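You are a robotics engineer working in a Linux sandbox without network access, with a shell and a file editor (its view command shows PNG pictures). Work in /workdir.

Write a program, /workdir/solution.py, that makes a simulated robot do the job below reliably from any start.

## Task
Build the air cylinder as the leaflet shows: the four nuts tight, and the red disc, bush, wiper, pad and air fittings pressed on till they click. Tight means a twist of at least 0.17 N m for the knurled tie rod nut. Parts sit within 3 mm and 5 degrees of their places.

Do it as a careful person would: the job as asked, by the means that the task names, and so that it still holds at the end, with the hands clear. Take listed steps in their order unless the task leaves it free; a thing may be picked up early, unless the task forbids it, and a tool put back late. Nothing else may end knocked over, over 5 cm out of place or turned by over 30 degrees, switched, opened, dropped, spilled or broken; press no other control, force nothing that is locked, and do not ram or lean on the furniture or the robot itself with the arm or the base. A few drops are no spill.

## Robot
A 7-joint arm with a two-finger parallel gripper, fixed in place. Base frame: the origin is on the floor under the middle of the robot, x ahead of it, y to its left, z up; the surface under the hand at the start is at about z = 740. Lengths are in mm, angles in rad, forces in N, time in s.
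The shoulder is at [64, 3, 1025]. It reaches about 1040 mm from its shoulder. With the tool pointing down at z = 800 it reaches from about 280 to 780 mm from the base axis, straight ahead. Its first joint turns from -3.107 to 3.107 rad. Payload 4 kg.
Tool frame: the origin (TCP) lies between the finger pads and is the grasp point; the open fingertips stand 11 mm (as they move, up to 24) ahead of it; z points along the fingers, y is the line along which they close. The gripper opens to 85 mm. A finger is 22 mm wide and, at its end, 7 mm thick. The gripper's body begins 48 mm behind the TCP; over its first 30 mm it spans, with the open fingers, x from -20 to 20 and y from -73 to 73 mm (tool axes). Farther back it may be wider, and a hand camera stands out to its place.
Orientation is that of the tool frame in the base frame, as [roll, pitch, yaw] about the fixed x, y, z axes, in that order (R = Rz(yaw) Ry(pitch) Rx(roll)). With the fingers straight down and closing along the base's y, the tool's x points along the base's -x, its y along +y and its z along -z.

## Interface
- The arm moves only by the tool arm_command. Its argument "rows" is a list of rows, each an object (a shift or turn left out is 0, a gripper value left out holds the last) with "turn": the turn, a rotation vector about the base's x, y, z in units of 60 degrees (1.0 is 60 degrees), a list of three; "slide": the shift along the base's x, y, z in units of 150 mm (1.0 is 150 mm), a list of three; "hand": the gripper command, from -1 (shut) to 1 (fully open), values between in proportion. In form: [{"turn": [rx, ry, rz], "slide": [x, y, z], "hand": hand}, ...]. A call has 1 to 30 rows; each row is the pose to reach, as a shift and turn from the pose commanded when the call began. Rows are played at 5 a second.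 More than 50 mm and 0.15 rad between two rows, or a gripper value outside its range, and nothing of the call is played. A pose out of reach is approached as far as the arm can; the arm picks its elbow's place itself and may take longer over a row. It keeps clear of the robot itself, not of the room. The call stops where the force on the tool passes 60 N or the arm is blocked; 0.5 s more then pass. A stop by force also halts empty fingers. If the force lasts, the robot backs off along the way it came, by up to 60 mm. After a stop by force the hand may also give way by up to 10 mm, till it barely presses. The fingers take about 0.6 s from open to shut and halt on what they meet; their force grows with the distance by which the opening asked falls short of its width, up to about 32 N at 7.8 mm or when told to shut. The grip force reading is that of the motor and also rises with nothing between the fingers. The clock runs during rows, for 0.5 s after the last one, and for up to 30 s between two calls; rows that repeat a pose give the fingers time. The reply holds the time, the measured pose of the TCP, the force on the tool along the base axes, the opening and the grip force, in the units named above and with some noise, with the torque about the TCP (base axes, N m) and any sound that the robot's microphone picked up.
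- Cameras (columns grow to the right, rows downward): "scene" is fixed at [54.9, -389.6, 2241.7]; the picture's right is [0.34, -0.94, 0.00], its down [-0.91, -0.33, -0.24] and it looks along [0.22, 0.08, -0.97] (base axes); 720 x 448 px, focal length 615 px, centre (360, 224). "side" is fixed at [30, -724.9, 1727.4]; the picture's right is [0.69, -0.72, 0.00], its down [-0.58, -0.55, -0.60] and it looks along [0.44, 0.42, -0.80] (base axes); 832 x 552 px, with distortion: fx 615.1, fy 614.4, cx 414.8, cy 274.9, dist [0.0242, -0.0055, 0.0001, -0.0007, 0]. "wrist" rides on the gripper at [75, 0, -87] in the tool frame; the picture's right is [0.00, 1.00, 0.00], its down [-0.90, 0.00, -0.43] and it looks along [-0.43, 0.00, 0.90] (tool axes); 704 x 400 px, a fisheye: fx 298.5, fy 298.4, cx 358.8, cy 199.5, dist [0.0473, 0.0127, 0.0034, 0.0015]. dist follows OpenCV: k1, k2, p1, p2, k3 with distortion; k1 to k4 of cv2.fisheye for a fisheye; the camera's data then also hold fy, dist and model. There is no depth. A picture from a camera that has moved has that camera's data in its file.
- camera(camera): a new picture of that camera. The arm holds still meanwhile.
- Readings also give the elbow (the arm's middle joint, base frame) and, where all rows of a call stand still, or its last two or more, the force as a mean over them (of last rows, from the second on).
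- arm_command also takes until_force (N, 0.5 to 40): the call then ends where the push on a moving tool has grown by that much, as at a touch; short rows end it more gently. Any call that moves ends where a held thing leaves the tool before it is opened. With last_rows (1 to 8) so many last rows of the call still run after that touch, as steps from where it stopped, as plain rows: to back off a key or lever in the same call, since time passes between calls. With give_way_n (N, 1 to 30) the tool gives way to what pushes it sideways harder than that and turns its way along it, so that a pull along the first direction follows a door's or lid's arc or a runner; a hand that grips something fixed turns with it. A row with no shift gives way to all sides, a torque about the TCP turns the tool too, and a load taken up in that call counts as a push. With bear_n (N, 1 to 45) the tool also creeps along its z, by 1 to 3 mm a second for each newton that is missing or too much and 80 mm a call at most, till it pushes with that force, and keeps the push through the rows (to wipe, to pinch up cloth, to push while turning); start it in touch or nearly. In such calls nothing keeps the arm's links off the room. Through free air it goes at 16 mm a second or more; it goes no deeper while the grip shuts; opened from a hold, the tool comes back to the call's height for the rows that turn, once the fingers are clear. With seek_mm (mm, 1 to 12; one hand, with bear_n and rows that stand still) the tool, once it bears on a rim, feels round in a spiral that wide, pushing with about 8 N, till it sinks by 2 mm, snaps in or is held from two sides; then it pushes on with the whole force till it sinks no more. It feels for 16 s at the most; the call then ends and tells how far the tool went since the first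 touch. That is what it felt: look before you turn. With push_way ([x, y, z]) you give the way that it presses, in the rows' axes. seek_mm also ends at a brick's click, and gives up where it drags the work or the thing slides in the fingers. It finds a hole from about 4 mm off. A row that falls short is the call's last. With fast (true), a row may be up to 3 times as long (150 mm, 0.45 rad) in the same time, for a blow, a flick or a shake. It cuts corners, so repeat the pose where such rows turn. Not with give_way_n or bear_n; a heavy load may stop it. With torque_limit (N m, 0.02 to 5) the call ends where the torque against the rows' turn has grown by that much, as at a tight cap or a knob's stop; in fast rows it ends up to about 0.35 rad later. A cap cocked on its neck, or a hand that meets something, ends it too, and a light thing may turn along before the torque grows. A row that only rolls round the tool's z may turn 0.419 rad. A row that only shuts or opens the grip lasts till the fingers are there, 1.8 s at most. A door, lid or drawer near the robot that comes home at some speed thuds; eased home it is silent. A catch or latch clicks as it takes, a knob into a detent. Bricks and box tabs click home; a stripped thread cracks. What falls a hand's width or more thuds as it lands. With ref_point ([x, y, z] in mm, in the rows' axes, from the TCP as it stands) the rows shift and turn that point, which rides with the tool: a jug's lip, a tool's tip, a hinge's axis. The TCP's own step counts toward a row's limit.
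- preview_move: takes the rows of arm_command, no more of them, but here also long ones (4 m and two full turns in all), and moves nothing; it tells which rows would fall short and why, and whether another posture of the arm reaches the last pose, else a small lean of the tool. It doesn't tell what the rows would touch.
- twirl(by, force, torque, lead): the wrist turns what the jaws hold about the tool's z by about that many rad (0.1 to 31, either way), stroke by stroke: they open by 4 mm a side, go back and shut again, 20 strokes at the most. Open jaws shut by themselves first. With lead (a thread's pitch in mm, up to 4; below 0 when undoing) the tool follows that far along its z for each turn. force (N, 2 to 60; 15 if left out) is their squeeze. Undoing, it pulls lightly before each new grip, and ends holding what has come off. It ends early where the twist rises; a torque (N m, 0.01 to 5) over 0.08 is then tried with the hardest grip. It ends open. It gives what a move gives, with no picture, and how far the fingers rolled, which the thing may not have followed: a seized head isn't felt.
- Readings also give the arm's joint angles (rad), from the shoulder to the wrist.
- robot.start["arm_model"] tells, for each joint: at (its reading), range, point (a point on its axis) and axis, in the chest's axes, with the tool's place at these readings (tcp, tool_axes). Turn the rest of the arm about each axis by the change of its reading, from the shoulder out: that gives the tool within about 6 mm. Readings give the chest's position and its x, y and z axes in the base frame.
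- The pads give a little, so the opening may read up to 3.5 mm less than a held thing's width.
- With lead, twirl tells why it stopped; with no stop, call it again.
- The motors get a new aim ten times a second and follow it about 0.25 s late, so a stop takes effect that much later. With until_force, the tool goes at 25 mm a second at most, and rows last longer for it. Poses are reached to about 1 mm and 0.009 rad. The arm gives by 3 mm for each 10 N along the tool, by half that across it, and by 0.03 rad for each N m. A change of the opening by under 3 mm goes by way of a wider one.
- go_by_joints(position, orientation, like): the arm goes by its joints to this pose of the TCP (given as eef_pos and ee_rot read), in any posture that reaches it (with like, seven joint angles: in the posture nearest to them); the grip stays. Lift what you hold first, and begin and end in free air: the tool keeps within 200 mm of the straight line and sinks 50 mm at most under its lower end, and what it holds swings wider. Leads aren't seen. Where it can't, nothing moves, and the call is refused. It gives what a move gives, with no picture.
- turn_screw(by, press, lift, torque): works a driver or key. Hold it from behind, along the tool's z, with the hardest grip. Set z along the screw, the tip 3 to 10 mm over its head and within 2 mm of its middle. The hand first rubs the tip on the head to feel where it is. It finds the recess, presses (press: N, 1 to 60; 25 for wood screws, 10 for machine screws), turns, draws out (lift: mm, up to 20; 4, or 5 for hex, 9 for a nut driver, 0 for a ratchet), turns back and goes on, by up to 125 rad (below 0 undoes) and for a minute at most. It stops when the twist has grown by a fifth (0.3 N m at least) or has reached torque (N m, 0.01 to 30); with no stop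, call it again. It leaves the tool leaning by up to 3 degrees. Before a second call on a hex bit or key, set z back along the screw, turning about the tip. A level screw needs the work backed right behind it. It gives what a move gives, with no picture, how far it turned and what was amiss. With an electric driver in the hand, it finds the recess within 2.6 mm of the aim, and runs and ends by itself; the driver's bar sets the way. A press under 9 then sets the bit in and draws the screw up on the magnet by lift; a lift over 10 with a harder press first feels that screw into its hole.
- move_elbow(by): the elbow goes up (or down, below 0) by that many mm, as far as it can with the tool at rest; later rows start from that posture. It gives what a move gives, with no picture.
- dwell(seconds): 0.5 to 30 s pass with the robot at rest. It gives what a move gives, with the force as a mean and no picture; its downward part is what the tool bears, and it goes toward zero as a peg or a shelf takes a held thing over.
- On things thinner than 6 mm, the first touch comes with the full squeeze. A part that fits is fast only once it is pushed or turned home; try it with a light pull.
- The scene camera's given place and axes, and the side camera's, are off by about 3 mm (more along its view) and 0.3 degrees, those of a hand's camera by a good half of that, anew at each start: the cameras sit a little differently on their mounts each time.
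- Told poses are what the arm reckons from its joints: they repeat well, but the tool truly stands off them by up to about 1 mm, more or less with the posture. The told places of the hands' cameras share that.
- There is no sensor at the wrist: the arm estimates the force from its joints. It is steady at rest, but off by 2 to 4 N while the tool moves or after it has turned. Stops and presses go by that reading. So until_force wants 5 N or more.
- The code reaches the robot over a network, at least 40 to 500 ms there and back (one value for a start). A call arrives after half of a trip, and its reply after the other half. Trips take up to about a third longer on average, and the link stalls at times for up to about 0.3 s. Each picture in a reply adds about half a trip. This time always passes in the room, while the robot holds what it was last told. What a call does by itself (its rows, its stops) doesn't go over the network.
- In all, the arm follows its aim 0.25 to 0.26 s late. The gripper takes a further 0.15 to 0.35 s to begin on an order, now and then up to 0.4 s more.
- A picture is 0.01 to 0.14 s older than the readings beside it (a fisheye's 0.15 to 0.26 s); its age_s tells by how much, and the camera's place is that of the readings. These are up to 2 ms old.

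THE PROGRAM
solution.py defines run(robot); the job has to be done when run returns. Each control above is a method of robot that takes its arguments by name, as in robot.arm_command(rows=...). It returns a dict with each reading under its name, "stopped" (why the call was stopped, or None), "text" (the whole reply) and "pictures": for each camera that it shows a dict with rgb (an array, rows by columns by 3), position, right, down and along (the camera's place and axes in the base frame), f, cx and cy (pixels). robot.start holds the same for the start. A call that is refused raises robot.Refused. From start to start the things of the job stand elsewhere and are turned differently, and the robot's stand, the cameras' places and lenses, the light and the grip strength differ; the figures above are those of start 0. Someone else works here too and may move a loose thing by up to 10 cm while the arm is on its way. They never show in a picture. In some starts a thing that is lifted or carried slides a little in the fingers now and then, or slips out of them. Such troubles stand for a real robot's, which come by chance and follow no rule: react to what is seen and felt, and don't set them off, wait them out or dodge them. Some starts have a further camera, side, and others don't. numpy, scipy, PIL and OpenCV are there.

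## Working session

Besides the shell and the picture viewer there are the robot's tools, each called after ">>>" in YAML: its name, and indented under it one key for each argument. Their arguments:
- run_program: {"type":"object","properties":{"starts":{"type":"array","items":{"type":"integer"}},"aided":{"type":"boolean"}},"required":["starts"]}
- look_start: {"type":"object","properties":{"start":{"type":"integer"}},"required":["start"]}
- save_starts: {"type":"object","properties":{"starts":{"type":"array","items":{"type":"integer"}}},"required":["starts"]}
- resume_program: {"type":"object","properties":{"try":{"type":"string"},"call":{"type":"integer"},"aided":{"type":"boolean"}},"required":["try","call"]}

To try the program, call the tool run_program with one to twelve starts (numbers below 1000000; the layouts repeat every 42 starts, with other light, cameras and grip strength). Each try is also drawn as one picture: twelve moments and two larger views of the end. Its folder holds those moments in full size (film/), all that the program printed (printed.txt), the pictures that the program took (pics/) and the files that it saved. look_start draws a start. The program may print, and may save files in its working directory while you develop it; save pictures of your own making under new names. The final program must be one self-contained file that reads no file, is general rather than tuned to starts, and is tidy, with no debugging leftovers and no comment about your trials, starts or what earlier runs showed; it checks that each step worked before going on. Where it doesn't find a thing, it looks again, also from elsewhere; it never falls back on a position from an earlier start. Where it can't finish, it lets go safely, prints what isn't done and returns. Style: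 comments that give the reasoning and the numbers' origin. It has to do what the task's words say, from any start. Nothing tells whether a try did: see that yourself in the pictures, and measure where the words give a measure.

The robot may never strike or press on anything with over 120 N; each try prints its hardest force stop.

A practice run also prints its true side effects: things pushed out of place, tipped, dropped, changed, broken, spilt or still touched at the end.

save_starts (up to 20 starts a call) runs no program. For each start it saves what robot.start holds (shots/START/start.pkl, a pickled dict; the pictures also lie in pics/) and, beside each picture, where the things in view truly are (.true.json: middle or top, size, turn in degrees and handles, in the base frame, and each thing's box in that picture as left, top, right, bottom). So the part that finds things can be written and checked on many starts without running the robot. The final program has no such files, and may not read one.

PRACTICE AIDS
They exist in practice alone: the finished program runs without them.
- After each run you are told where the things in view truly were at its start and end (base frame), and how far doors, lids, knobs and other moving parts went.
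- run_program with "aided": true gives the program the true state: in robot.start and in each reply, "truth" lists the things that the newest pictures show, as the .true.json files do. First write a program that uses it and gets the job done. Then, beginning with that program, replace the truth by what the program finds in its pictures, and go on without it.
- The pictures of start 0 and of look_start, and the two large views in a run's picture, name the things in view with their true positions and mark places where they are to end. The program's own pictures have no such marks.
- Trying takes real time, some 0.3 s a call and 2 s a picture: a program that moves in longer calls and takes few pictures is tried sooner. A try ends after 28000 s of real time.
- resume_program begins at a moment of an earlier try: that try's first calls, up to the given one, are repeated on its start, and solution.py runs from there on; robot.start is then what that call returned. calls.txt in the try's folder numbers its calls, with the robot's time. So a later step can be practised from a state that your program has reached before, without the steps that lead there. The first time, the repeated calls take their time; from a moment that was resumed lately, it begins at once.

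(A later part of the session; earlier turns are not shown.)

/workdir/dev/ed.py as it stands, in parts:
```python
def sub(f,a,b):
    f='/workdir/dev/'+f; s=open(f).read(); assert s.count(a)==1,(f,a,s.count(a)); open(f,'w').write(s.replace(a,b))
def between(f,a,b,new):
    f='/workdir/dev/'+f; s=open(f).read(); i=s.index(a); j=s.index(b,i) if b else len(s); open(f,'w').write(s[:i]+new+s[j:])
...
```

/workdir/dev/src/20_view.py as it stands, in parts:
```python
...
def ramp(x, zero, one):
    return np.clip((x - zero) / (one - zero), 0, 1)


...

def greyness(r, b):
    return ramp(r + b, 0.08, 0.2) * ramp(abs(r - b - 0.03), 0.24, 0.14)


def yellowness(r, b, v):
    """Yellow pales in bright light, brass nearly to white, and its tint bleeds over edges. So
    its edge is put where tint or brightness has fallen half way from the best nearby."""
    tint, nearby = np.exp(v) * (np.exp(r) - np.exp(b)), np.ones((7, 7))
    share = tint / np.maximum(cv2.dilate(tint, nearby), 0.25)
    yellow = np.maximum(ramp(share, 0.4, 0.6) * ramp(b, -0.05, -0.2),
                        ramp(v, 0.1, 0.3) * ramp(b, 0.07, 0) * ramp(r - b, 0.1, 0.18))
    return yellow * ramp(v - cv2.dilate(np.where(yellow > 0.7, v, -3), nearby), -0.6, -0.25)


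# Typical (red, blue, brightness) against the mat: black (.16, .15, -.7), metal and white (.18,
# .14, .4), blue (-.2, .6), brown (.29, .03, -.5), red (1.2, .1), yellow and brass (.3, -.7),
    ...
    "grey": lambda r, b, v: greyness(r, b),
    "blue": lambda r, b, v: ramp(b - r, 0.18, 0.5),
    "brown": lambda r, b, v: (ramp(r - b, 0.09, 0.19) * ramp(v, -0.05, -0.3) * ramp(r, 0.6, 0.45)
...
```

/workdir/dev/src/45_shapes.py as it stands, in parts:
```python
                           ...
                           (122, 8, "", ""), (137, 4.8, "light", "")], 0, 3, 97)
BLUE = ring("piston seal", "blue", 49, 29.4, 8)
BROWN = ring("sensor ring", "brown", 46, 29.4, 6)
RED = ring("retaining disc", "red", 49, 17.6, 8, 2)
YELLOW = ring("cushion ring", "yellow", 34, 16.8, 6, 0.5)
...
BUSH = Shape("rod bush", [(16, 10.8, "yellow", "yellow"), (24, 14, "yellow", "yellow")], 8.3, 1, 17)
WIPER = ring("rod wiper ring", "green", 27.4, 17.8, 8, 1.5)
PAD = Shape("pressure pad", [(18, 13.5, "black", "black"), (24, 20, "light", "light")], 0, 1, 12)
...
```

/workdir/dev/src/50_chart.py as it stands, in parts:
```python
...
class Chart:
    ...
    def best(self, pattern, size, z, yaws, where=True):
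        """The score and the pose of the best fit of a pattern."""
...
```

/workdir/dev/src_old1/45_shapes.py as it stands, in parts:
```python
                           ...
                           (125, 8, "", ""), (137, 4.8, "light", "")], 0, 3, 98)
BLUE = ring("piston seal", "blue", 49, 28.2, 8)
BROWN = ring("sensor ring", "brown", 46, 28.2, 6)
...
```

```bash
cd /workdir/dev; cat src/80_builder.py
```

```text
# ---------------------------------------------------------------------------------------------
# Building the cylinder
# ---------------------------------------------------------------------------------------------

class Step:
    """One part's way into the cylinder. Heights are those of its foot over the bench: hover is
    clear of all that it must pass, at entry the fit gets close, at release it is let go, and at
    seat it is home. Parts that go deep down the rod are let go where the palm nearly meets the
    rod's end, and slide the rest."""

    def __init__(self, shape, hover, entry, release, seat, spot=(0, 0), pitches=(-0.1, 0.1),
                 swerve=0):
        self.shape, self.spot, self.pitches, self.swerve = shape, spot, pitches, swerve
        self.hover, self.entry, self.release, self.seat = hover, entry, release, seat

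    def misfit(self, held, margin=0.0):
        """0 if the part can be fitted as it is held, else the more, the worse the grip."""
        pitch = pitch_of(held)
        if self.shape is HEAD and held.axes[0, 1] < -0.5:
            return 0.1  # the camera would end toward the robot, where the last joint stops
        if self.shape is ROD and held.into(UP * 17)[2] < ROD.tips - 3:
            return 1.0  # held so low, the hand would meet the tie rods
        return max(0, self.pitches[0] + margin - pitch, pitch + margin - self.pitches[1])


# The leaflet's order. The rod's end is at 164, its shoulder at 149, the tie rods' ends at 131.
INSIDE = [Step(SEAL, 140, 42, 35, 32), Step(ROD, 128, 42, 27, 27, pitches=(-1.2, 1.2)),
          Step(BLUE, 174, 100, 96, 48), Step(BROWN, 174, 100, 96, 56), Step(RED, 174, 149, 96, 62),
          Step(YELLOW, 174, 149, 95, 70), Step(BARREL, 174, 70, 45, 36), Step(HEAD, 174, 123, 94, 94)]
NUTS = [Step(NUT, 140, 131, 125, 118, spot) for spot in TIE_RODS]
# These are let go 4 mm short and then pressed home: the jolt of a click in a stiff grip can spring
# the part below. The base's port is beside the head, so that fitting comes in aslant from outside.
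OUTSIDE = [Step(BUSH, 174, 149, 118, 114), Step(WIPER, 174, 149, 142, 138),
           Step(PAD, 174, 164, 155, 151), Step(FITTING, 130, 118, 112, 109, (0, -PORT), (-0.65, 0.65)),
           Step(FITTING, 70, 32, 26, 23, (0, PORT), (0.28, 0.7), 25)]
CLICKING = (RED, BUSH, WIPER, PAD, FITTING)
SET_DOWN = (SEAL, ROD, HEAD, NUT)  # these are lowered until they are felt to rest


class Builder(Handler):
    """`way_out` is the place to which the hand goes back from its work on the cylinder. `holds`
    keeps for each fitted part how it was gripped: the tool's pose, and its own in the tool."""

    def __init__(self, robot):
        super().__init__(robot)
        self.way_out, self.holds, self.pulled_off = None, {}, set()
        self.jobs = [(action, step) for action, steps in (
            (self.fit, INSIDE + NUTS), (self.tighten, NUTS), (self.retighten, NUTS),
            (self.fit, OUTSIDE)) for step in steps]

    def build(self):
        """Tries each job until it works, putting right what each setback leaves."""
        failures, upset = Counter(), False
        while self.jobs:
            job = action, step = self.jobs[0]
            self.begin(action, step, upset)  # DEV
            try:
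                if upset:
                    self.recover(step)
                action(step)
                self.jobs.remove(job)
                upset = False
            except Setback as setback:
                log('SETBACK', setback)  # DEV
                failures[job] += 1
                upset = True
                if failures[job] == 10:
                    raise

    def recover(self, step):
        """Finds out whether the part is still held. If it fell over its place, it may be on."""
        self.set_opening(self.opening_asked)
        if self.shape and self.opening < self.shape.width - 6:
            here = self.tool.out(self.held.pos)
            back = self.picked_at - here  # a slip is told up to a second late
            self.lost_at = here + unit(back) * min(norm(back) / 2, 140) * (self.way_out is None)
            self.withdraw()
            if norm(self.place(step, 0).into(here)[:2]) < 30 and self.inspect(step, 0.45):
                self.lost_at = None
                self.note_built(step)

    def note_built(self, step):
        self.bench.built[step] = Item(step.shape, self.place(step, step.seat), [])

    def fit(self, step):
        """Puts a part in and sees to it that it is home. The click tells that, or the height at
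        which it was felt to stop; what has slid or been screwed down is looked at."""
        shape = step.shape
        if step not in self.bench.built:
            self.fetch(step)
            self.insert(step)
            self.note_built(step)
            if shape is NUT:
                self.run_down(step, step.release)
            self.withdraw()
            if shape in (SEAL, ROD, HEAD):
                return
            if self.loose() and not self.pops:
                self.press_home(step, 0)
        for attempt in range(8):
            self.withdraw()
            if self.pops:
                self.undo()
            if shape in CLICKING and not self.loose():
                return
            off = self.inspect(step, 0.25)
            if off is None and not shape.bore:  # what is threaded on the rod can't have got away
                self.lost_at = self.bench.built.pop(step).middle
                raise Setback(f"the {shape.name} has fallen off")
            if shape not in CLICKING and (off is None or is_home(off)):
                return
            if shape in (BLUE, BROWN):
                self.coax_ring(step, off, attempt % 2 == 1)
            elif shape is NUT:
                self.reach_nut(step, step.seat + off.pos[2])
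                self.run_down(step, step.seat + off.pos[2])
            else:
                self.press_home(step, attempt + 1)
        raise Setback(f"the {shape.name} does not go home")

    def fetch(self, step):
        """Gets the part into the fingers as the step needs it. One that is far off or lies on its
        side is first moved to a handier place."""
        for _ in range(5):
            if not self.shape:
                self.tidy_elbow()
                self.pick(self.locate(step.shape), step.misfit)
            if not step.misfit(self.held):
                return
            self.put_down()
        raise Setback(f"no fitting grip was found on the {step.shape.name}")

    def place(self, step, height):
        """The part's pose on its way in. The head's lug points away from the base's."""
        return self.bench.fixture * Pose([*step.spot, height], rot(-UP * np.pi / 2))

    def choose_yaw(self, step):
        """The hand's yaw for putting a part in: square to the fixture, between the tie rods."""
        if not step.shape.round:
            return 0

        def cost(yaw):
            tool = self.carrying(step, step.release, yaw)
            reach = self.posture(self.carrying(step, step.hover, yaw)) is not None
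            return (self.hand_cost(tool, [step.shape.width + PLAY], self.bench.solids(), (0, 30))
                    + 0.1 * self.turning(tool) if reach else np.inf)
        yaws = heading(self.bench.fixture.axes[:, 0]) + np.pi / 2 * np.arange(-1, 3)
        yaw = min(yaws, key=cost)
        if cost(yaw) == np.inf:
            self.put_down()
            raise Setback(f"the {step.shape.name} can't be put in as it is held")
        return yaw

    def carrying(self, step, height, yaw):
        """The tool's pose that has the held part upright at this height over its place."""
        place = self.place(step, height)
        tool = place * self.held.inverse()
        return tool.turned(UP * (yaw - yaw_and_lean(tool.axes)[0]) * step.shape.round, place.pos)

    def foot(self):
        return self.tool.out(self.held.pos)[2] - self.bench.z

    def insert(self, step):
        """Lowers the held part into its place. Where it meets a rim, the hand feels round."""
        yaw, snaps = self.choose_yaw(step), self.snaps
        aside = self.bench.fixture.axes[:, 1] * step.swerve
        self.way_out = None
        self.travel(self.carrying(step, step.hover, yaw).shifted(aside))
        self.check_hold()
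        if step.misfit(self.held):
            raise Setback(f"the {step.shape.name} has turned in the fingers")
        self.way_out = self.aim.pos
        self.move(self.carrying(step, step.hover - 3, yaw).shifted(aside))
        above = self.carrying(step, step.entry + 3, yaw)
        if not self.touch(above):
            self.settle(above)
        goal = self.carrying(step, step.release - 5 * (step.shape in SET_DOWN), yaw)
        self.touch(goal, step=3)
        for force in (6, 6, 6, 9, 12, 12):
            log('  foot %.1f' % self.foot(), self.place(step, 0).into(self.tool.out(self.held.pos))[:2])  # DEV
            if self.opening < step.shape.width - 6:
                raise Setback(f"the {step.shape.name} slipped out of the fingers")
            if self.snaps > snaps or self.foot() < step.release + 2.5:
                self.holds[step] = self.tool.shifted(UP * (step.seat - self.foot())), self.held
                return
            if not self.feel_for_hole(goal.axes):
                break
            self.touch(Pose(at_height(self.tool.pos, goal.pos[2]), goal.axes), force, 3)
        self.move(self.carrying(step, max(self.foot(), step.entry) + 5, yaw), 10)
        self.back_out()
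        self.put_down()  # a new grip may be truer
        raise Setback(f"the {step.shape.name} does not go in")

    def back_out(self):
        if self.way_out is not None:
            self.move(Pose(self.way_out, self.aim.axes), 25)
            self.way_out = None

    def withdraw(self):
        if self.shape:
            self.let_go()
        self.back_out()

    def reach_nut(self, step, foot):
        self.tidy_elbow()
        pos = self.place(step, foot + NUT.tips + tip_ahead(NUT.width)).pos
        pose = Pose(pos, hand_axes(self.bearing(pos) + 2.6))
        self.travel(pose.backed(25), NUT.width + 8)
        self.way_out = self.aim.pos
        if self.touch(pose):
            self.withdraw()
            raise Setback("the fingers did not get round a nut")

    def run_down(self, step, foot):
        """Spins a nut down until it just meets the head. Tightened alone, it would tilt the head.
        The strokes use nearly all of the last joint's range; the thread's pitch is 1.25 mm."""
        pos, yaw = self.aim.pos, self.coordinates(self.aim)[3]
        first, last = self.bearing(pos) + vec(2.85, -2.85)
        sink = 1.25 / (2 * np.pi)
        left = (min(foot, step.release) - step.seat) / sink
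        self.shape = self.held = None
        while left > 0.3:
            self.set_opening(NUT.width - 10)
            if self.opening < NUT.width - 4:
                self.set_opening(NUT.width + 7)
                break
            turn = np.clip(yaw - last, 0, left)
            self.spin([Pose(pos - UP * sink * a, hand_axes(yaw - a))
                       for a in np.linspace(0, turn, int(turn / 0.42) + 2)[1:]])
            pos, yaw, left = pos - UP * sink * turn, yaw - turn, left - turn
            self.set_opening(NUT.width + 7)
            if left > 0.3:
                back = min(first - yaw, left)
                self.spin([Pose(pos, hand_axes(yaw + a))
                           for a in np.linspace(0, back, int(back / 0.42) + 2)[1:]])
                yaw += back

    def spin(self, poses):
        if not self.play(poses + poses[-1:], fast=True):
            raise Setback(f"the wrist did not get round ({self.stopped})")

    def tighten(self, step):
        """Turns a nut until the wrist feels 0.19 N m. A weak grip slips at little more, and may
        do so before that is felt; three goes are more than the thread has left."""
        for _ in range(3):
            self.reach_nut(step, step.seat)
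            self.twirl(by=7, force=60, torque=0.19, lead=1.25)
            tight = "rose to the torque" in self.stopped
            self.withdraw()
            if tight:
                return
        print("A nut is down and was turned with the hardest grip, but its twist was not felt.")

    def retighten(self, step):
        """Each nut takes some load off those before it, so all are gone over again, with the
        hardest grip, until the fingers slip on the knurl."""
        self.reach_nut(step, step.seat)
        self.set_opening(0)
        gripped = abs(self.opening - NUT.width) < 3.5
        self.play(self.line(self.aim.turned(-1.2 * UP, self.aim.pos)))
        self.set_opening(NUT.width + 8)
        self.withdraw()
        if not gripped:
            raise Setback("the fingers did not get hold of a nut")

    def fingertips(self, step):
        """The poses, and the opening, with which the fingertips rest on a part that is home. They
        stand astride the rod. Deep down they lean out over a tie rod, so that the palm passes
        the rod's end; at the base's port they lean away from the head."""
        shape, poses = step.shape, []
        opening = max(21, 2 * shape.bore - 2) if shape.bore else 0
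        ways, lean, out = np.arange(4) * np.pi / 2, 0, 0
        if shape in (RED, YELLOW):
            ways, lean, out, opening = ways + np.pi / 4, 0.5, 11, 22
        elif step.swerve:
            ways, lean, out = [np.pi / 2], 0.4, 3
        for way in ways:
            for side in (1, -1) if lean else (1,):
                axes = hand_axes(way + np.pi * (side < 0), [0, side * lean, 0])
                top = vec(*step.spot, step.seat + shape.height) + out * level(way)
                corner = axes @ [11 * side * bool(lean), 0, tip_ahead(opening)]
                poses.append(self.bench.fixture * Pose(top - corner, axes))
        poses = [p for p in poses if all(self.posture(p.backed(b)) is not None for b in (0, 90))]
        return sorted(poses, key=self.turning), opening

    def press_home(self, step, attempt):
        """Presses on a part from above, harder and harder if a click is to come."""
        if step.shape is WIPER and step in self.pulled_off:
            # A loose bush may hang on the wiper, and it clicks only if it is pushed itself.
            self.pulled_off.remove(step)
            self.grip_again(OUTSIDE[0])
            self.touch(self.aim.shifted(-6 * UP), 8, 2)
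            self.withdraw()
            if self.pops or not self.loose():
                return
        poses, opening = self.fingertips(step)
        if not poses:
            raise Defeat(f"the {step.shape.name} is out of reach for pressing")
        pose = poses[attempt % len(poses)]
        self.travel(pose.backed(45), opening)
        self.settle(pose.backed(45))
        self.way_out = self.aim.pos
        self.touch(pose.shifted(UP * 4))
        for force in (8, 14, 24) if step.shape in CLICKING else (8,):
            self.touch(pose.shifted(-UP * 0.7 * force), force, 2)  # the arm gives 0.6 mm per N
            log('  pressed', force, (self.tool.pos - pose.pos))  # DEV
            if self.pops or not self.loose():
                break
        self.play([pose.shifted(UP * 4)])

    def loose(self):
        """How many of the parts that must click are in their places but not fast."""
        return max(0, sum(step.shape in CLICKING for step in self.bench.built) - self.snaps + self.pops)

    def undo(self):
        """A part that has sprung loose looks as before, and clicks again only once it has been
        right off. So the parts are pulled off, the last first, until one comes without a pop."""
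        for step in OUTSIDE[::-1]:
            if step in self.bench.built and self.loose():
                if self.shape:
                    self.put_down()
                self.pull_off(step)
        if self.loose():
            print("Not done: the red disc may have sprung loose, and is out of reach.")
        self.snaps, self.pops = self.snaps - self.pops + self.loose(), 0
        raise Setback("a part keeps springing loose")

    def grip_again(self, step):
        grip, held = self.holds[step]
        away = grip.shifted(self.bench.fixture.axes @ [0, step.swerve, step.hover - step.seat])
        self.travel(away, step.shape.width + PLAY)
        self.way_out = away.pos
        self.touch(grip.shifted(UP * 15))
        self.settle(grip.shifted(UP * 15))
        self.touch(grip.shifted(UP * 1.5))  # clear of the part below
        self.set_opening(step.shape.width - 14)
        self.shape, self.held, self.picked_at = step.shape, held.backed(1.5), grip.pos

    def pull_off(self, step):
        self.grip_again(step)
        del self.bench.built[step]
        self.pulled_off.add(step)
        if (self.fit, step) not in self.jobs:
            self.jobs.insert(0, (self.fit, step))
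        self.move(self.aim.shifted(UP * (step.entry + 3 - step.seat)), 4)
        self.back_out()

    def seen_on_cylinder(self, step, views, least):
        """The part's pose relative to its seat, or None if it isn't on the cylinder."""
        shape, seat = step.shape, self.place(step, step.seat)
        top = step.seat + shape.height
        posts = [(spot, 4.5, 131) for spot in TIE_RODS] + [((0, 0), 8.5, 164)] * (step.seat > 32)
        for view in views:
            for spot, radius, end in posts:
                if end > top:
                    view.hide(self.bench.fixture.out(np.r_[circle(radius, top, spot)[0],
                                                           circle(radius, end, spot)[0]]))
        guess = best_guess(shape, [seat], np.outer(np.arange(step.hover - step.seat), UP), views, True)
        if shape in (BLUE, BROWN):
            tilted = [seat.turned(level(a + np.pi / 2) * tilt, seat.pos).shifted(level(a) * out)
                      for a in np.arange(12) * np.pi / 6 for tilt, out in ((0.3, 1.5), (0.35, 4), (0, 5))]
            guess = best_guess(shape, [guess] + tilted, np.outer(range(0, 13, 2), UP), views, True)
            pose = refine(shape, guess, views, (3, 3, 3), 0.1)
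        else:
            pose = refine(shape, guess, views, (0.5, 0.5, 5), 0.02)
        score = likeness(shape, pose, views, cluttered=True)[0]
        log('  seen', shape.name, len(views), seat.into(pose.pos), 'tilt %.1f' % np.degrees(angle_between(pose.axis, UP)), 's %.2f' % score)  # DEV
        return pose.shifted(-seat.pos) if score > least else None

    def inspect(self, step, least):
        """Looks for the part on the cylinder; unless it is plainly home, from two sides."""
        views = [self.look()]
        off = self.seen_on_cylinder(step, views, least)
        if off is None or not is_home(off):
            yaw = self.coordinates(self.aim)[3]
            yaw -= np.pi / 2 * np.sign(yaw - self.bearing(self.aim.pos))
            self.travel(Pose(self.place(step, 215).pos, hand_axes(yaw)), 70)
            off = self.seen_on_cylinder(step, views + [self.look()], least)
        return off

    def leaning_tips(self, side, radius, height, edge):
        """The pose for reaching down beside the rod from the fixture's +y or -y side: the shut
        fingers lean so that the palm passes the rod's end. It puts the tips' lowest edge (-1) or
        their innermost (1) at that radius and height."""
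        axes = hand_axes(0, [-0.64 * side, 0, 0])
        point = axes @ [0, 7 * side * edge, tip_ahead(0)]
        return self.bench.fixture * Pose(vec(0, side * radius, height) - point, axes)

    def coax_ring(self, step, off, press):
        """A ring that falls onto the piston's hub may hang there askew. The rod is turned so that
        the side that juts out faces a gap between the tie rods, and that side is pushed in;
        or else the high side opposite is pressed down."""
        shape, fixture = step.shape, self.bench.fixture
        way = fixture.axes.T @ (off.out(UP * shape.height / 2) + 6 * off.axis)
        side = np.sign(way[1])
        turn = wrap(side * np.pi / 2 - heading(way))
        if abs(turn) > 0.25:
            grip = fixture * Pose(UP * 158, hand_axes(-turn))
            self.travel(grip.backed(45), ROD.width + PLAY)
            self.touch(grip)
            self.set_opening(ROD.width - 5)
            self.move(grip.turned(UP * turn, grip.pos))
            self.set_opening(ROD.width + PLAY)
            self.move(self.aim.backed(45))
        if press:
            end = self.leaning_tips(-side, 20, step.seat + shape.height - 2, -1)
            start = end.shifted(UP * 24)
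        else:
            rim = off.out(UP * shape.height / 2)[2] - shape.radius * norm(off.axis[:2])
            end = self.leaning_tips(side, shape.radius - 1.5, step.seat + max(rim, 3), 1)
            start = end.shifted(fixture.axes[:, 1] * side * 12)
        self.travel(start.backed(50), 0)
        self.move(start.backed(10), 20)
        self.touch(start)
        self.touch(end)
        self.follow(self.line(start) + self.line(start.backed(50), start=start))
        self.travel(fixture * Pose(UP * 205, hand_axes(0)), 70)

    def stand_back(self):
        """Puts down whatever is still held, if need be on the spot, and takes the hand clear."""
        try:
            if self.shape:
                self.back_out()
                self.put_down()
        except (Setback, Defeat):
            self.way_out = self.aim.pos
            self.touch(Pose(at_height(self.aim.pos, self.bench.z), self.aim.axes))
        self.withdraw()
        bearing = self.bearing(self.tool.pos)
        self.travel(Pose(self.polar(bearing, 400, BENCH + 340), hand_axes(bearing)), 85)


def is_home(off):
    return norm(off.pos[:2]) < 2 and off.pos[2] < 3 and angle_between(off.axis, UP) < 0.18


def run(robot):
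    builder = Builder(robot)
    try:
        builder.get_bearings()
        builder.build()
    except (Setback, Defeat) as trouble:
        print(f"Stopped: {trouble}.")
        left = Counter(f"{action.__name__} {step.shape.name}" for action, step in builder.jobs)
        print("Not done: " + ", ".join(f"{job} ({count})" for job, count in left.items()) + ".")
    try:
        if builder.bench:
            builder.stand_back()
    except (Setback, Defeat) as trouble:
        print(f"The hand could not be taken clear: {trouble}.")
```

```bash
cd /workdir/dev; cat t7.py; cat ed.py; cat f1.py; cat off.py; cat det.py; cat au.py; cat sm; ls ../runs | tail -12; df -h /workdir | tail -1; nproc
```

```text
from f1 import *
np.set_printoptions(precision=1)
for shape,k in ((BLUE,2),(RED,4),(WIPER,13),(BROWN,3)):
  rows=[];sc=[]
  R=np.r_[shape.bore+np.arange(-2,1.6,.5),shape.radius+np.arange(-2,2.1,.5)]
  for run in ('038_start0','038_start3/'[:-1],'038_start2','038_start5','038_start14','038_start11'):
    b=mk(run,0); it=b.bench.known(shape)[0]
    N=[n for n in pics(run) if pickle.load(open(rd(run)+'/p%04d.pkl'%n,'rb'))['step']==k][:2]
    V=[pv(run,n) for n in N]; f=b.bench.fit(shape,it.pose,V); p=f.pose; v=V[0]; sc.append([likeness(shape,p,[w])[0] for w in V])
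    side=unit(np.cross(p.axis,v.pos-p.pos))
    P=lambda r:[p.out(UP*(shape.height-1.5))+rot(p.axis*a)@side*r*s for s in (1,-1) for a in (-.2,0,.2)]
    c=v.colour(shape.bands[0][3])
    rows.append([[sample(im,v.project(np.array(P(r)))).mean() for r in R] for im in (c,v._colours['tones'][2])])
  print(shape.name,np.round(sc,2).T.tolist()); 
  for r in (R,*np.mean(rows,0)): print(' '.join('%5.2f'%x for x in r))
def sub(f,a,b):
    f='/workdir/dev/'+f; s=open(f).read(); assert s.count(a)==1,(f,a,s.count(a)); open(f,'w').write(s.replace(a,b))
def between(f,a,b,new):
    f='/workdir/dev/'+f; s=open(f).read(); i=s.index(a); j=s.index(b,i) if b else len(s); open(f,'w').write(s[:i]+new+s[j:])
G,V,A,S,C,F,B,H,U=['src/'+n+'.py' for n in '10_geom 20_view 30_arm 45_shapes 50_chart 55_fixture 60_bench 70_handler 80_builder'.split()]
from h6 import *
from h6 import _restore
class R:
    start=pickle.load(open('/workdir/shots/22/start.pkl','rb'))
def dense(opening):
    pts=[(x,*yz) for half,o in finger_prisms(opening) for x in np.linspace(-half,half,9) for a,b in zip(o,np.roll(o,1,0)) for yz in np.linspace(a,b,int(norm(b-a)/2.5)+1,endpoint=False)]
    h=hand_cloud(opening); return np.r_[vec(*pts),h[h[:,2]<-71]]
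def mk(run,k):
    b=Builder(R); _restore(b,rd(run)+'/state%02d.pkl'%k); return b
if __name__=='__main__':
  for run in ('030_start1','030_start10','030_start23','030_start31'):
    for k,s in ((4,INSIDE[4]),(5,INSIDE[5]),(6,INSIDE[6]),(20,OUTSIDE[0]),(21,OUTSIDE[1]),(21,OUTSIDE[3]),(21,OUTSIDE[4])):
        b=mk(run,k); P,o=b.fingertips(s); c=dense(o); S=b.bench.solids()
        print(run,s.shape.name,[round(float(min(gap_to(S,q.out(c)).min() for q in [p.backed(x) for x in range(0,46,5)]+[p.backed(45).shifted(UP*z) for z in range(0,80,5)])),1) for p in P])
import glob,pickle,json,sys,os,time
sys.path.insert(0,"/workdir/dev")
from PIL import Image
for _f in sorted(glob.glob('/workdir/dev/src/*.py')): exec(compile(open(_f).read(),_f,'exec'))
np.set_printoptions(precision=2,suppress=True,linewidth=200)
from mont import mont
log=print
def lv(f,mount=np.zeros(12)):
    p=pickle.load(open(f[:-4]+'.pkl','rb')); p['rgb']=np.array(Image.open(f[:-4]+'.png').convert('RGB')); v=View(p,Pose(*p['pose'][:2]),p['pose'][2],mount); v.truth=p.get('truth'); v.file=f; return v
NAMES={'barrel seal':SEAL,'piston rod':ROD,'piston seal':BLUE,'sensor ring':BROWN,'cushion ring':YELLOW,'cylinder barrel':BARREL,'cylinder head':HEAD,'retaining disc':RED,'knurled tie rod nut':NUT,'rod bush':BUSH,'rod wiper ring':WIPER,'pressure pad':PAD,'air fitting':FITTING}
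def draw(view,items,centre=None,half=60,scale=4):
    c=np.round(view.project(items[0][1].out(UP*items[0][0].height/2) if centre is None else centre)).astype(int)
    M=np.array([[scale,0,scale*(half-c[0])],[0,scale,scale*(half-c[1])]],float)
    im=cv2.warpAffine(view.rgb.astype(np.uint8),M,(int(2*half*scale),)*2,flags=cv2.INTER_CUBIC)
    for s,p in items:
        for q in view.project(p.out(s.outline(p.into(view.pos))[0])):
            cv2.circle(im,tuple(int(round(k)) for k in M@[*q,1]),1,(255,0,255),-1)
    return im

SURVEYS=[0,2,3,4,5,7,10,11,13,14,23,31]
def survey(d):
    if isinstance(d,int): d='019_start%d'%d
    V=[lv(f) for f in sorted(glob.glob('/workdir/runs/%s/p0*.png'%d))[:13]]
    m=np.r_[np.zeros(6),np.mean([v.offset for v in V],0)]
    T={}
    for v in V:
        v.remount(m)
        for t in v.truth or []: T[(t['name'],tuple(t['centre']))]=t
    return V,list(T.values())
def rd(run): return sorted(glob.glob('/workdir/runs/%s*'%run))[0]
def pv(run,n):
    f=rd(run)+'/p%04d.png'%n; p=pickle.load(open(f[:-4]+'.pkl','rb')); v=lv(f,p['mount'])
    v.fix=p['fixture'] and Pose(*p['fixture']); v.step=None if p['step'] is None else (INSIDE+NUTS+OUTSIDE)[p['step']]; v.held=p['held'] and Pose(*p['held'][1:]); return v
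def pics(run): return [int(f[-8:-4]) for f in sorted(glob.glob(rd(run)+'/p[0-9]*.png'))]
exec(open('/workdir/dev/off.py').read())
M6=vec(0.6,0.5,-1.2,-0.0023,0.0017,0.001)
def check(b,T,n):
    out=[]
    for it in b.items:
        c=it.middle+(it.pose.axes[:,0]*15 if it.shape is HEAD else 0)
        t=min([t for t in T if NAMES.get(t['name']) is it.shape],key=lambda t:norm(t['centre']-c)); e=c-t['centre']; tl=np.degrees(angle_between(it.pose.axis,UP))
        if (norm(e)>6 or abs(tl-t['tilt'])>6 or it.score<0.5) and not (it.shape is FITTING and norm(e)>30 and it.score>.6): out.append('%s e=%s tilt %.0f/%d s=%.2f'%(it.shape.name,e.round(1),tl,t['tilt'],it.score))
    print(n,len(b.items),'; '.join(out))
for n in [int(a) for a in sys.argv[2:]] or SURVEYS:
    V,T=survey(n); t0=time.time(); m=np.r_[M6,np.mean([v.offset for v in V],0)]
    for v in V: v.remount(m)
    s,F=Chart(V,Pose([400,0,740]),(450,800)).best(fixture_pattern,130,16,np.arange(-1.2,1.21,0.1))
    F=Pose(F.pos,rot(UP*round(heading(F.axes[:,0])/np.pi*4)*np.pi/4))
    b=Bench(F,V); c=b.chart(V); t1=time.time()
    log=print if sys.argv[1]=='v' else (lambda *a: print(n,*a) if a[1] in sys.argv[1].split(',') else None)
    for s in PARTS: b.find(c,s,s.count)
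    check(b,T,'%d (%.0f+%.0fs)'%(n,t1-t0,time.time()-t1))
import sys,glob,re,collections,numpy as np
R=collections.defaultdict(list);H=collections.defaultdict(list);F=collections.defaultdict(list);Se=collections.defaultdict(list)
for f in sum([glob.glob('/workdir/runs/%s*/log.txt'%a) for a in sys.argv[1:]],[]):
    first=True
    for l in open(f):
        if l.startswith('JOB'): first=False
        m=re.match(r'  recheck (\D+) (\d) .* s ([\d.]+) (\w+)',l)
        if m: R[m[1]].append((float(m[3]),m[4]=='True'))
        m=re.match(r'  hold (\D+) \|',l)
        if m: H[m[1]].append([float(x) for x in re.findall(r's=([-\d.]+)',l)])
        m=re.match(r'   find (\D+) (.*)',l)
        if m and first:
            s=[float(x.split('/')[0]) for x in m[2].split()]; c={'tie rod nut':4,'air fitting':2}.get(m[1],1); s+=[0]*5; F[m[1]].append((s[c-1],s[c]))
        m=re.match(r'  seen (\D+) .* s ([\d.]+)',l)
        if m: Se[m[1]].append(float(m[2]))
for k in R:
    r=np.array(R[k]);h=np.array(H[k]);f=np.array(F[k])
    print('%-16s find min %.2f rival %.2f | recheck mean %.2f min %.2f doubts %d | hold mean %.2f min %.2f rival lead max %.2f %.2f | seen min %.2f'%(k,f[:,0].min(),f[:,1].max(),r[:,0].mean(),r[:,0].min(),r[:,1].sum(),h[:,0].mean(),h[:,0].min(),(h[:,1]-h[:,0]).max(),(h[:,2]-h[:,0]).max(),min(Se[k] or [9])))
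#!/usr/bin/env python
# sm RUN : one compact line per job with anything unusual
import sys,glob,re
for d in sorted(glob.glob('/workdir/runs/%s*'%sys.argv[1])):
    out=[];job='';pk=0;sn=0;tight=0;seen=0;pr=0
    for l in open(d+'/log.txt'):
        if l.startswith('JOB'):
            if pk>3: out.append('%s:%dpecks'%(job,pk))
            if seen>1: out.append('%s:%dseen'%(job,seen))
            if pr>1: out.append('%s:%dpress'%(job,pr))
            job=l.split()[1];pk=seen=pr=0
        elif re.match(r'  #\d+ 5  \[',l) and job and last.startswith(('  foot','P')): pk+=1; l='P'
        elif l.startswith('SETBACK'): out.append('%s:[%s]'%(job,l[8:].strip().replace('the arm did not get through ','').replace('; the commanded pose is now the measured one','')[:70]))
        elif 'NOTE' in l: out.append('%s:%s'%(job,'hold%d'%l.count('NOTE') if 'hold' in l else l.strip()[:40]))
        elif l.startswith('  seen'): seen+=1
        elif l.startswith('  pressed'): pr+=1
        if 'heard' in l:
            h=re.search(r"heard: ([^']*)",l).group(1); sn+=h.count('snap')
            if h!='snap': out.append('%s:%s'%(job,h))
        if 'leant on' in l: out.append(job+':LEANT')
        tight+='rose to the torque' in l
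        last=l
    print(d.split('/')[-1],'snaps',sn,'tight',tight,' '.join(out)[:int(sys.argv[2]) if sys.argv[2:] else 700])
034_start23
035_start23
036_start23
037_start23
038_start0
038_start11
038_start14
038_start2
038_start3
038_start31
038_start4
038_start5
/dev/vda        252G  4.0G   78G   5% /
2
```

```bash
cd /workdir/dev; time python t7.py 2>&1 | grep -v '^  re' | tail -20
```

```text
piston seal [[0.58, 0.57, 0.58, 0.52, 0.49, 0.53], [0.67, 0.71, 0.59, 0.67, 0.54, 0.66]]
12.70 13.20 13.70 14.20 14.70 15.20 15.70 16.20 22.50 23.00 23.50 24.00 24.50 25.00 25.50 26.00 26.50
 0.25  0.58  0.87  0.98  1.00  1.00  1.00  1.00  1.00  1.00  1.00  0.99  0.96  0.74  0.31  0.05  0.00
-0.69 -0.70 -0.66 -0.60 -0.50 -0.40 -0.31 -0.25 -0.23 -0.26 -0.30 -0.34 -0.34 -0.33 -0.30 -0.28 -0.24
retaining disc [[0.68, 0.74, 0.74, 0.77, 0.81, 0.74], [0.73, 0.78, 0.76, 0.81, 0.84, 0.88]]
 6.80  7.30  7.80  8.30  8.80  9.30  9.80 10.30 22.50 23.00 23.50 24.00 24.50 25.00 25.50 26.00 26.50
 0.33  0.70  0.91  1.00  1.00  1.00  1.00  1.00  1.00  1.00  1.00  0.94  0.66  0.21  0.02  0.00  0.00
-0.93 -0.98 -0.99 -0.95 -0.89 -0.80 -0.70 -0.63 -0.71 -0.77 -0.76 -0.65 -0.50 -0.38 -0.31 -0.27 -0.24
rod wiper ring [[0.64, 0.58, 0.69, 0.69, 0.72, 0.7], [0.7, 0.71, 0.82, 0.79, 0.76, 0.65]]
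 6.90  7.40  7.90  8.40  8.90  9.40  9.90 10.40 11.70 12.20 12.70 13.20 13.70 14.20 14.70 15.20 15.70
 0.27  0.65  0.94  0.99  1.00  1.00  1.00  1.00  1.00  1.00  1.00  1.00  0.92  0.60  0.24  0.04  0.00
-0.66 -0.59 -0.47 -0.32 -0.17 -0.05  0.03  0.07  0.07  0.03 -0.02 -0.08 -0.13 -0.17 -0.20 -0.22 -0.21
sensor ring [[0.91, 0.87, 0.9, 0.88, 0.7, 0.89], [0.84, 0.85, 0.86, 0.82, 0.8, 0.88]]
12.70 13.20 13.70 14.20 14.70 15.20 15.70 16.20 21.00 21.50 22.00 22.50 23.00 23.50 24.00 24.50 25.00
 0.00  0.04  0.25  0.67  0.96  1.00  1.00  1.00  1.00  1.00  0.99  0.89  0.49  0.12  0.01  0.00  0.00
-0.39 -0.45 -0.54 -0.63 -0.66 -0.62 -0.55 -0.50 -0.47 -0.47 -0.46 -0.43 -0.36 -0.29 -0.23 -0.20 -0.18
real	0m9.671s
user	0m9.707s
sys	0m0.156s
```

```bash
cd /workdir/dev; cp -r src /tmp/src_bak; python - <<'E'
from ed import *
sub(S,'"blue", 49, 29.4, 8)','"blue", 49.6, 27.8, 8)')
sub(S,'"red", 49, 17.6, 8, 2)','"red", 49, 16, 8, 2)')
sub(S,'"green", 27.4, 17.8, 8, 1.5)','"green", 28, 16.2, 8, 1.5)')
E
python t7.py 2>&1 | grep '\[\['
```

```text
piston seal [[0.75, 0.69, 0.78, 0.71, 0.72, 0.72], [0.79, 0.78, 0.74, 0.78, 0.72, 0.78]]
retaining disc [[0.79, 0.84, 0.87, 0.88, 0.86, 0.88], [0.81, 0.88, 0.86, 0.87, 0.87, 0.9]]
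rod wiper ring [[0.77, 0.77, 0.88, 0.9, 0.89, 0.9], [0.88, 0.78, 0.88, 0.89, 0.89, 0.84]]
sensor ring [[0.91, 0.87, 0.9, 0.88, 0.7, 0.89], [0.84, 0.85, 0.86, 0.82, 0.8, 0.88]]
```

```bash
cd /workdir/dev; python - <<'E'
from ed import *
sub(S,'"blue", 49.6, 27.8, 8)','"blue", 49, 28.2, 8)')
sub(S,'"red", 49, 16, 8, 2)','"red", 49, 16.4, 8, 2)')
sub(S,'"green", 28, 16.2, 8, 1.5)','"green", 27.6, 16.4, 8, 1.5)')
between(V,'def yellowness','# Typical (red','''def core(tint):
    """A strong tint bleeds over edges; they lie where it has fallen half way from the best."""
    return ramp(tint / np.maximum(cv2.dilate(tint, NEARBY), 0.25), 0.4, 0.6)


def yellowness(r, b, v):
    """Yellow pales in bright light, brass nearly to white; it is never much darker than nearby."""
    yellow = np.maximum(core(np.exp(v + r) - np.exp(v + b)) * ramp(b, -0.05, -0.2),
                        ramp(v, 0.1, 0.3) * ramp(b, 0.07, 0) * ramp(r - b, 0.1, 0.18))
    return yellow * ramp(v - cv2.dilate(np.where(yellow > 0.7, v, -3), NEARBY), -0.6, -0.25)


''')
sub(V,'def greyness','NEARBY = np.ones((7, 7))  # the pixels over which the camera blurs colour\n\n\ndef greyness')
sub(V,'ramp(b - r, 0.18, 0.5),','ramp(b - r, 0.18, 0.5) * core(b - r),')
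E
python t7.py 2>&1 | grep -A2 'piston seal \[\['; python t7.py 2>&1 | grep '\[\['; time python det.py x
```

```text
piston seal [[0.81, 0.69, 0.81, 0.76, 0.89, 0.76], [0.77, 0.74, 0.74, 0.77, 0.9, 0.75]]
12.10 12.60 13.10 13.60 14.10 14.60 15.10 15.60 22.50 23.00 23.50 24.00 24.50 25.00 25.50 26.00 26.50
 0.03  0.11  0.30  0.58  0.84  0.99  1.00  1.00  1.00  1.00  0.99  0.96  0.78  0.33  0.07  0.00  0.00
piston seal [[0.81, 0.69, 0.81, 0.76, 0.89, 0.76], [0.77, 0.74, 0.74, 0.77, 0.9, 0.75]]
retaining disc [[0.77, 0.83, 0.84, 0.87, 0.85, 0.87], [0.81, 0.88, 0.86, 0.89, 0.87, 0.91]]
rod wiper ring [[0.79, 0.72, 0.84, 0.86, 0.84, 0.85], [0.87, 0.74, 0.86, 0.87, 0.87, 0.8]]
sensor ring [[0.91, 0.87, 0.9, 0.88, 0.7, 0.89], [0.84, 0.85, 0.86, 0.82, 0.8, 0.88]]
0 (4+19s) 17 
2 (4+10s) 17 
3 (4+22s) 17 
4 (3+8s) 17 piston rod e=[ 0.6 -2.9  0.8] tilt 99/99 s=0.49
5 (4+13s) 17 
7 (3+9s) 17 barrel seal e=[ 3.9 -2.3  1. ] tilt 0/7 s=0.75
10 (4+11s) 17 
11 (4+19s) 17 piston rod e=[-2.1  0.7  0.8] tilt 99/99 s=0.49; tie rod nut e=[0.  3.2 1. ] tilt 90/0 s=0.56
13 (3+9s) 17 
14 (3+14s) 17 
23 (3+12s) 17 
31 (3+18s) 17 
real	3m30.113s
user	4m2.630s
sys	0m1.937s
```

```bash
cd /workdir/dev; ./mk
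```

```text
(no output)
```

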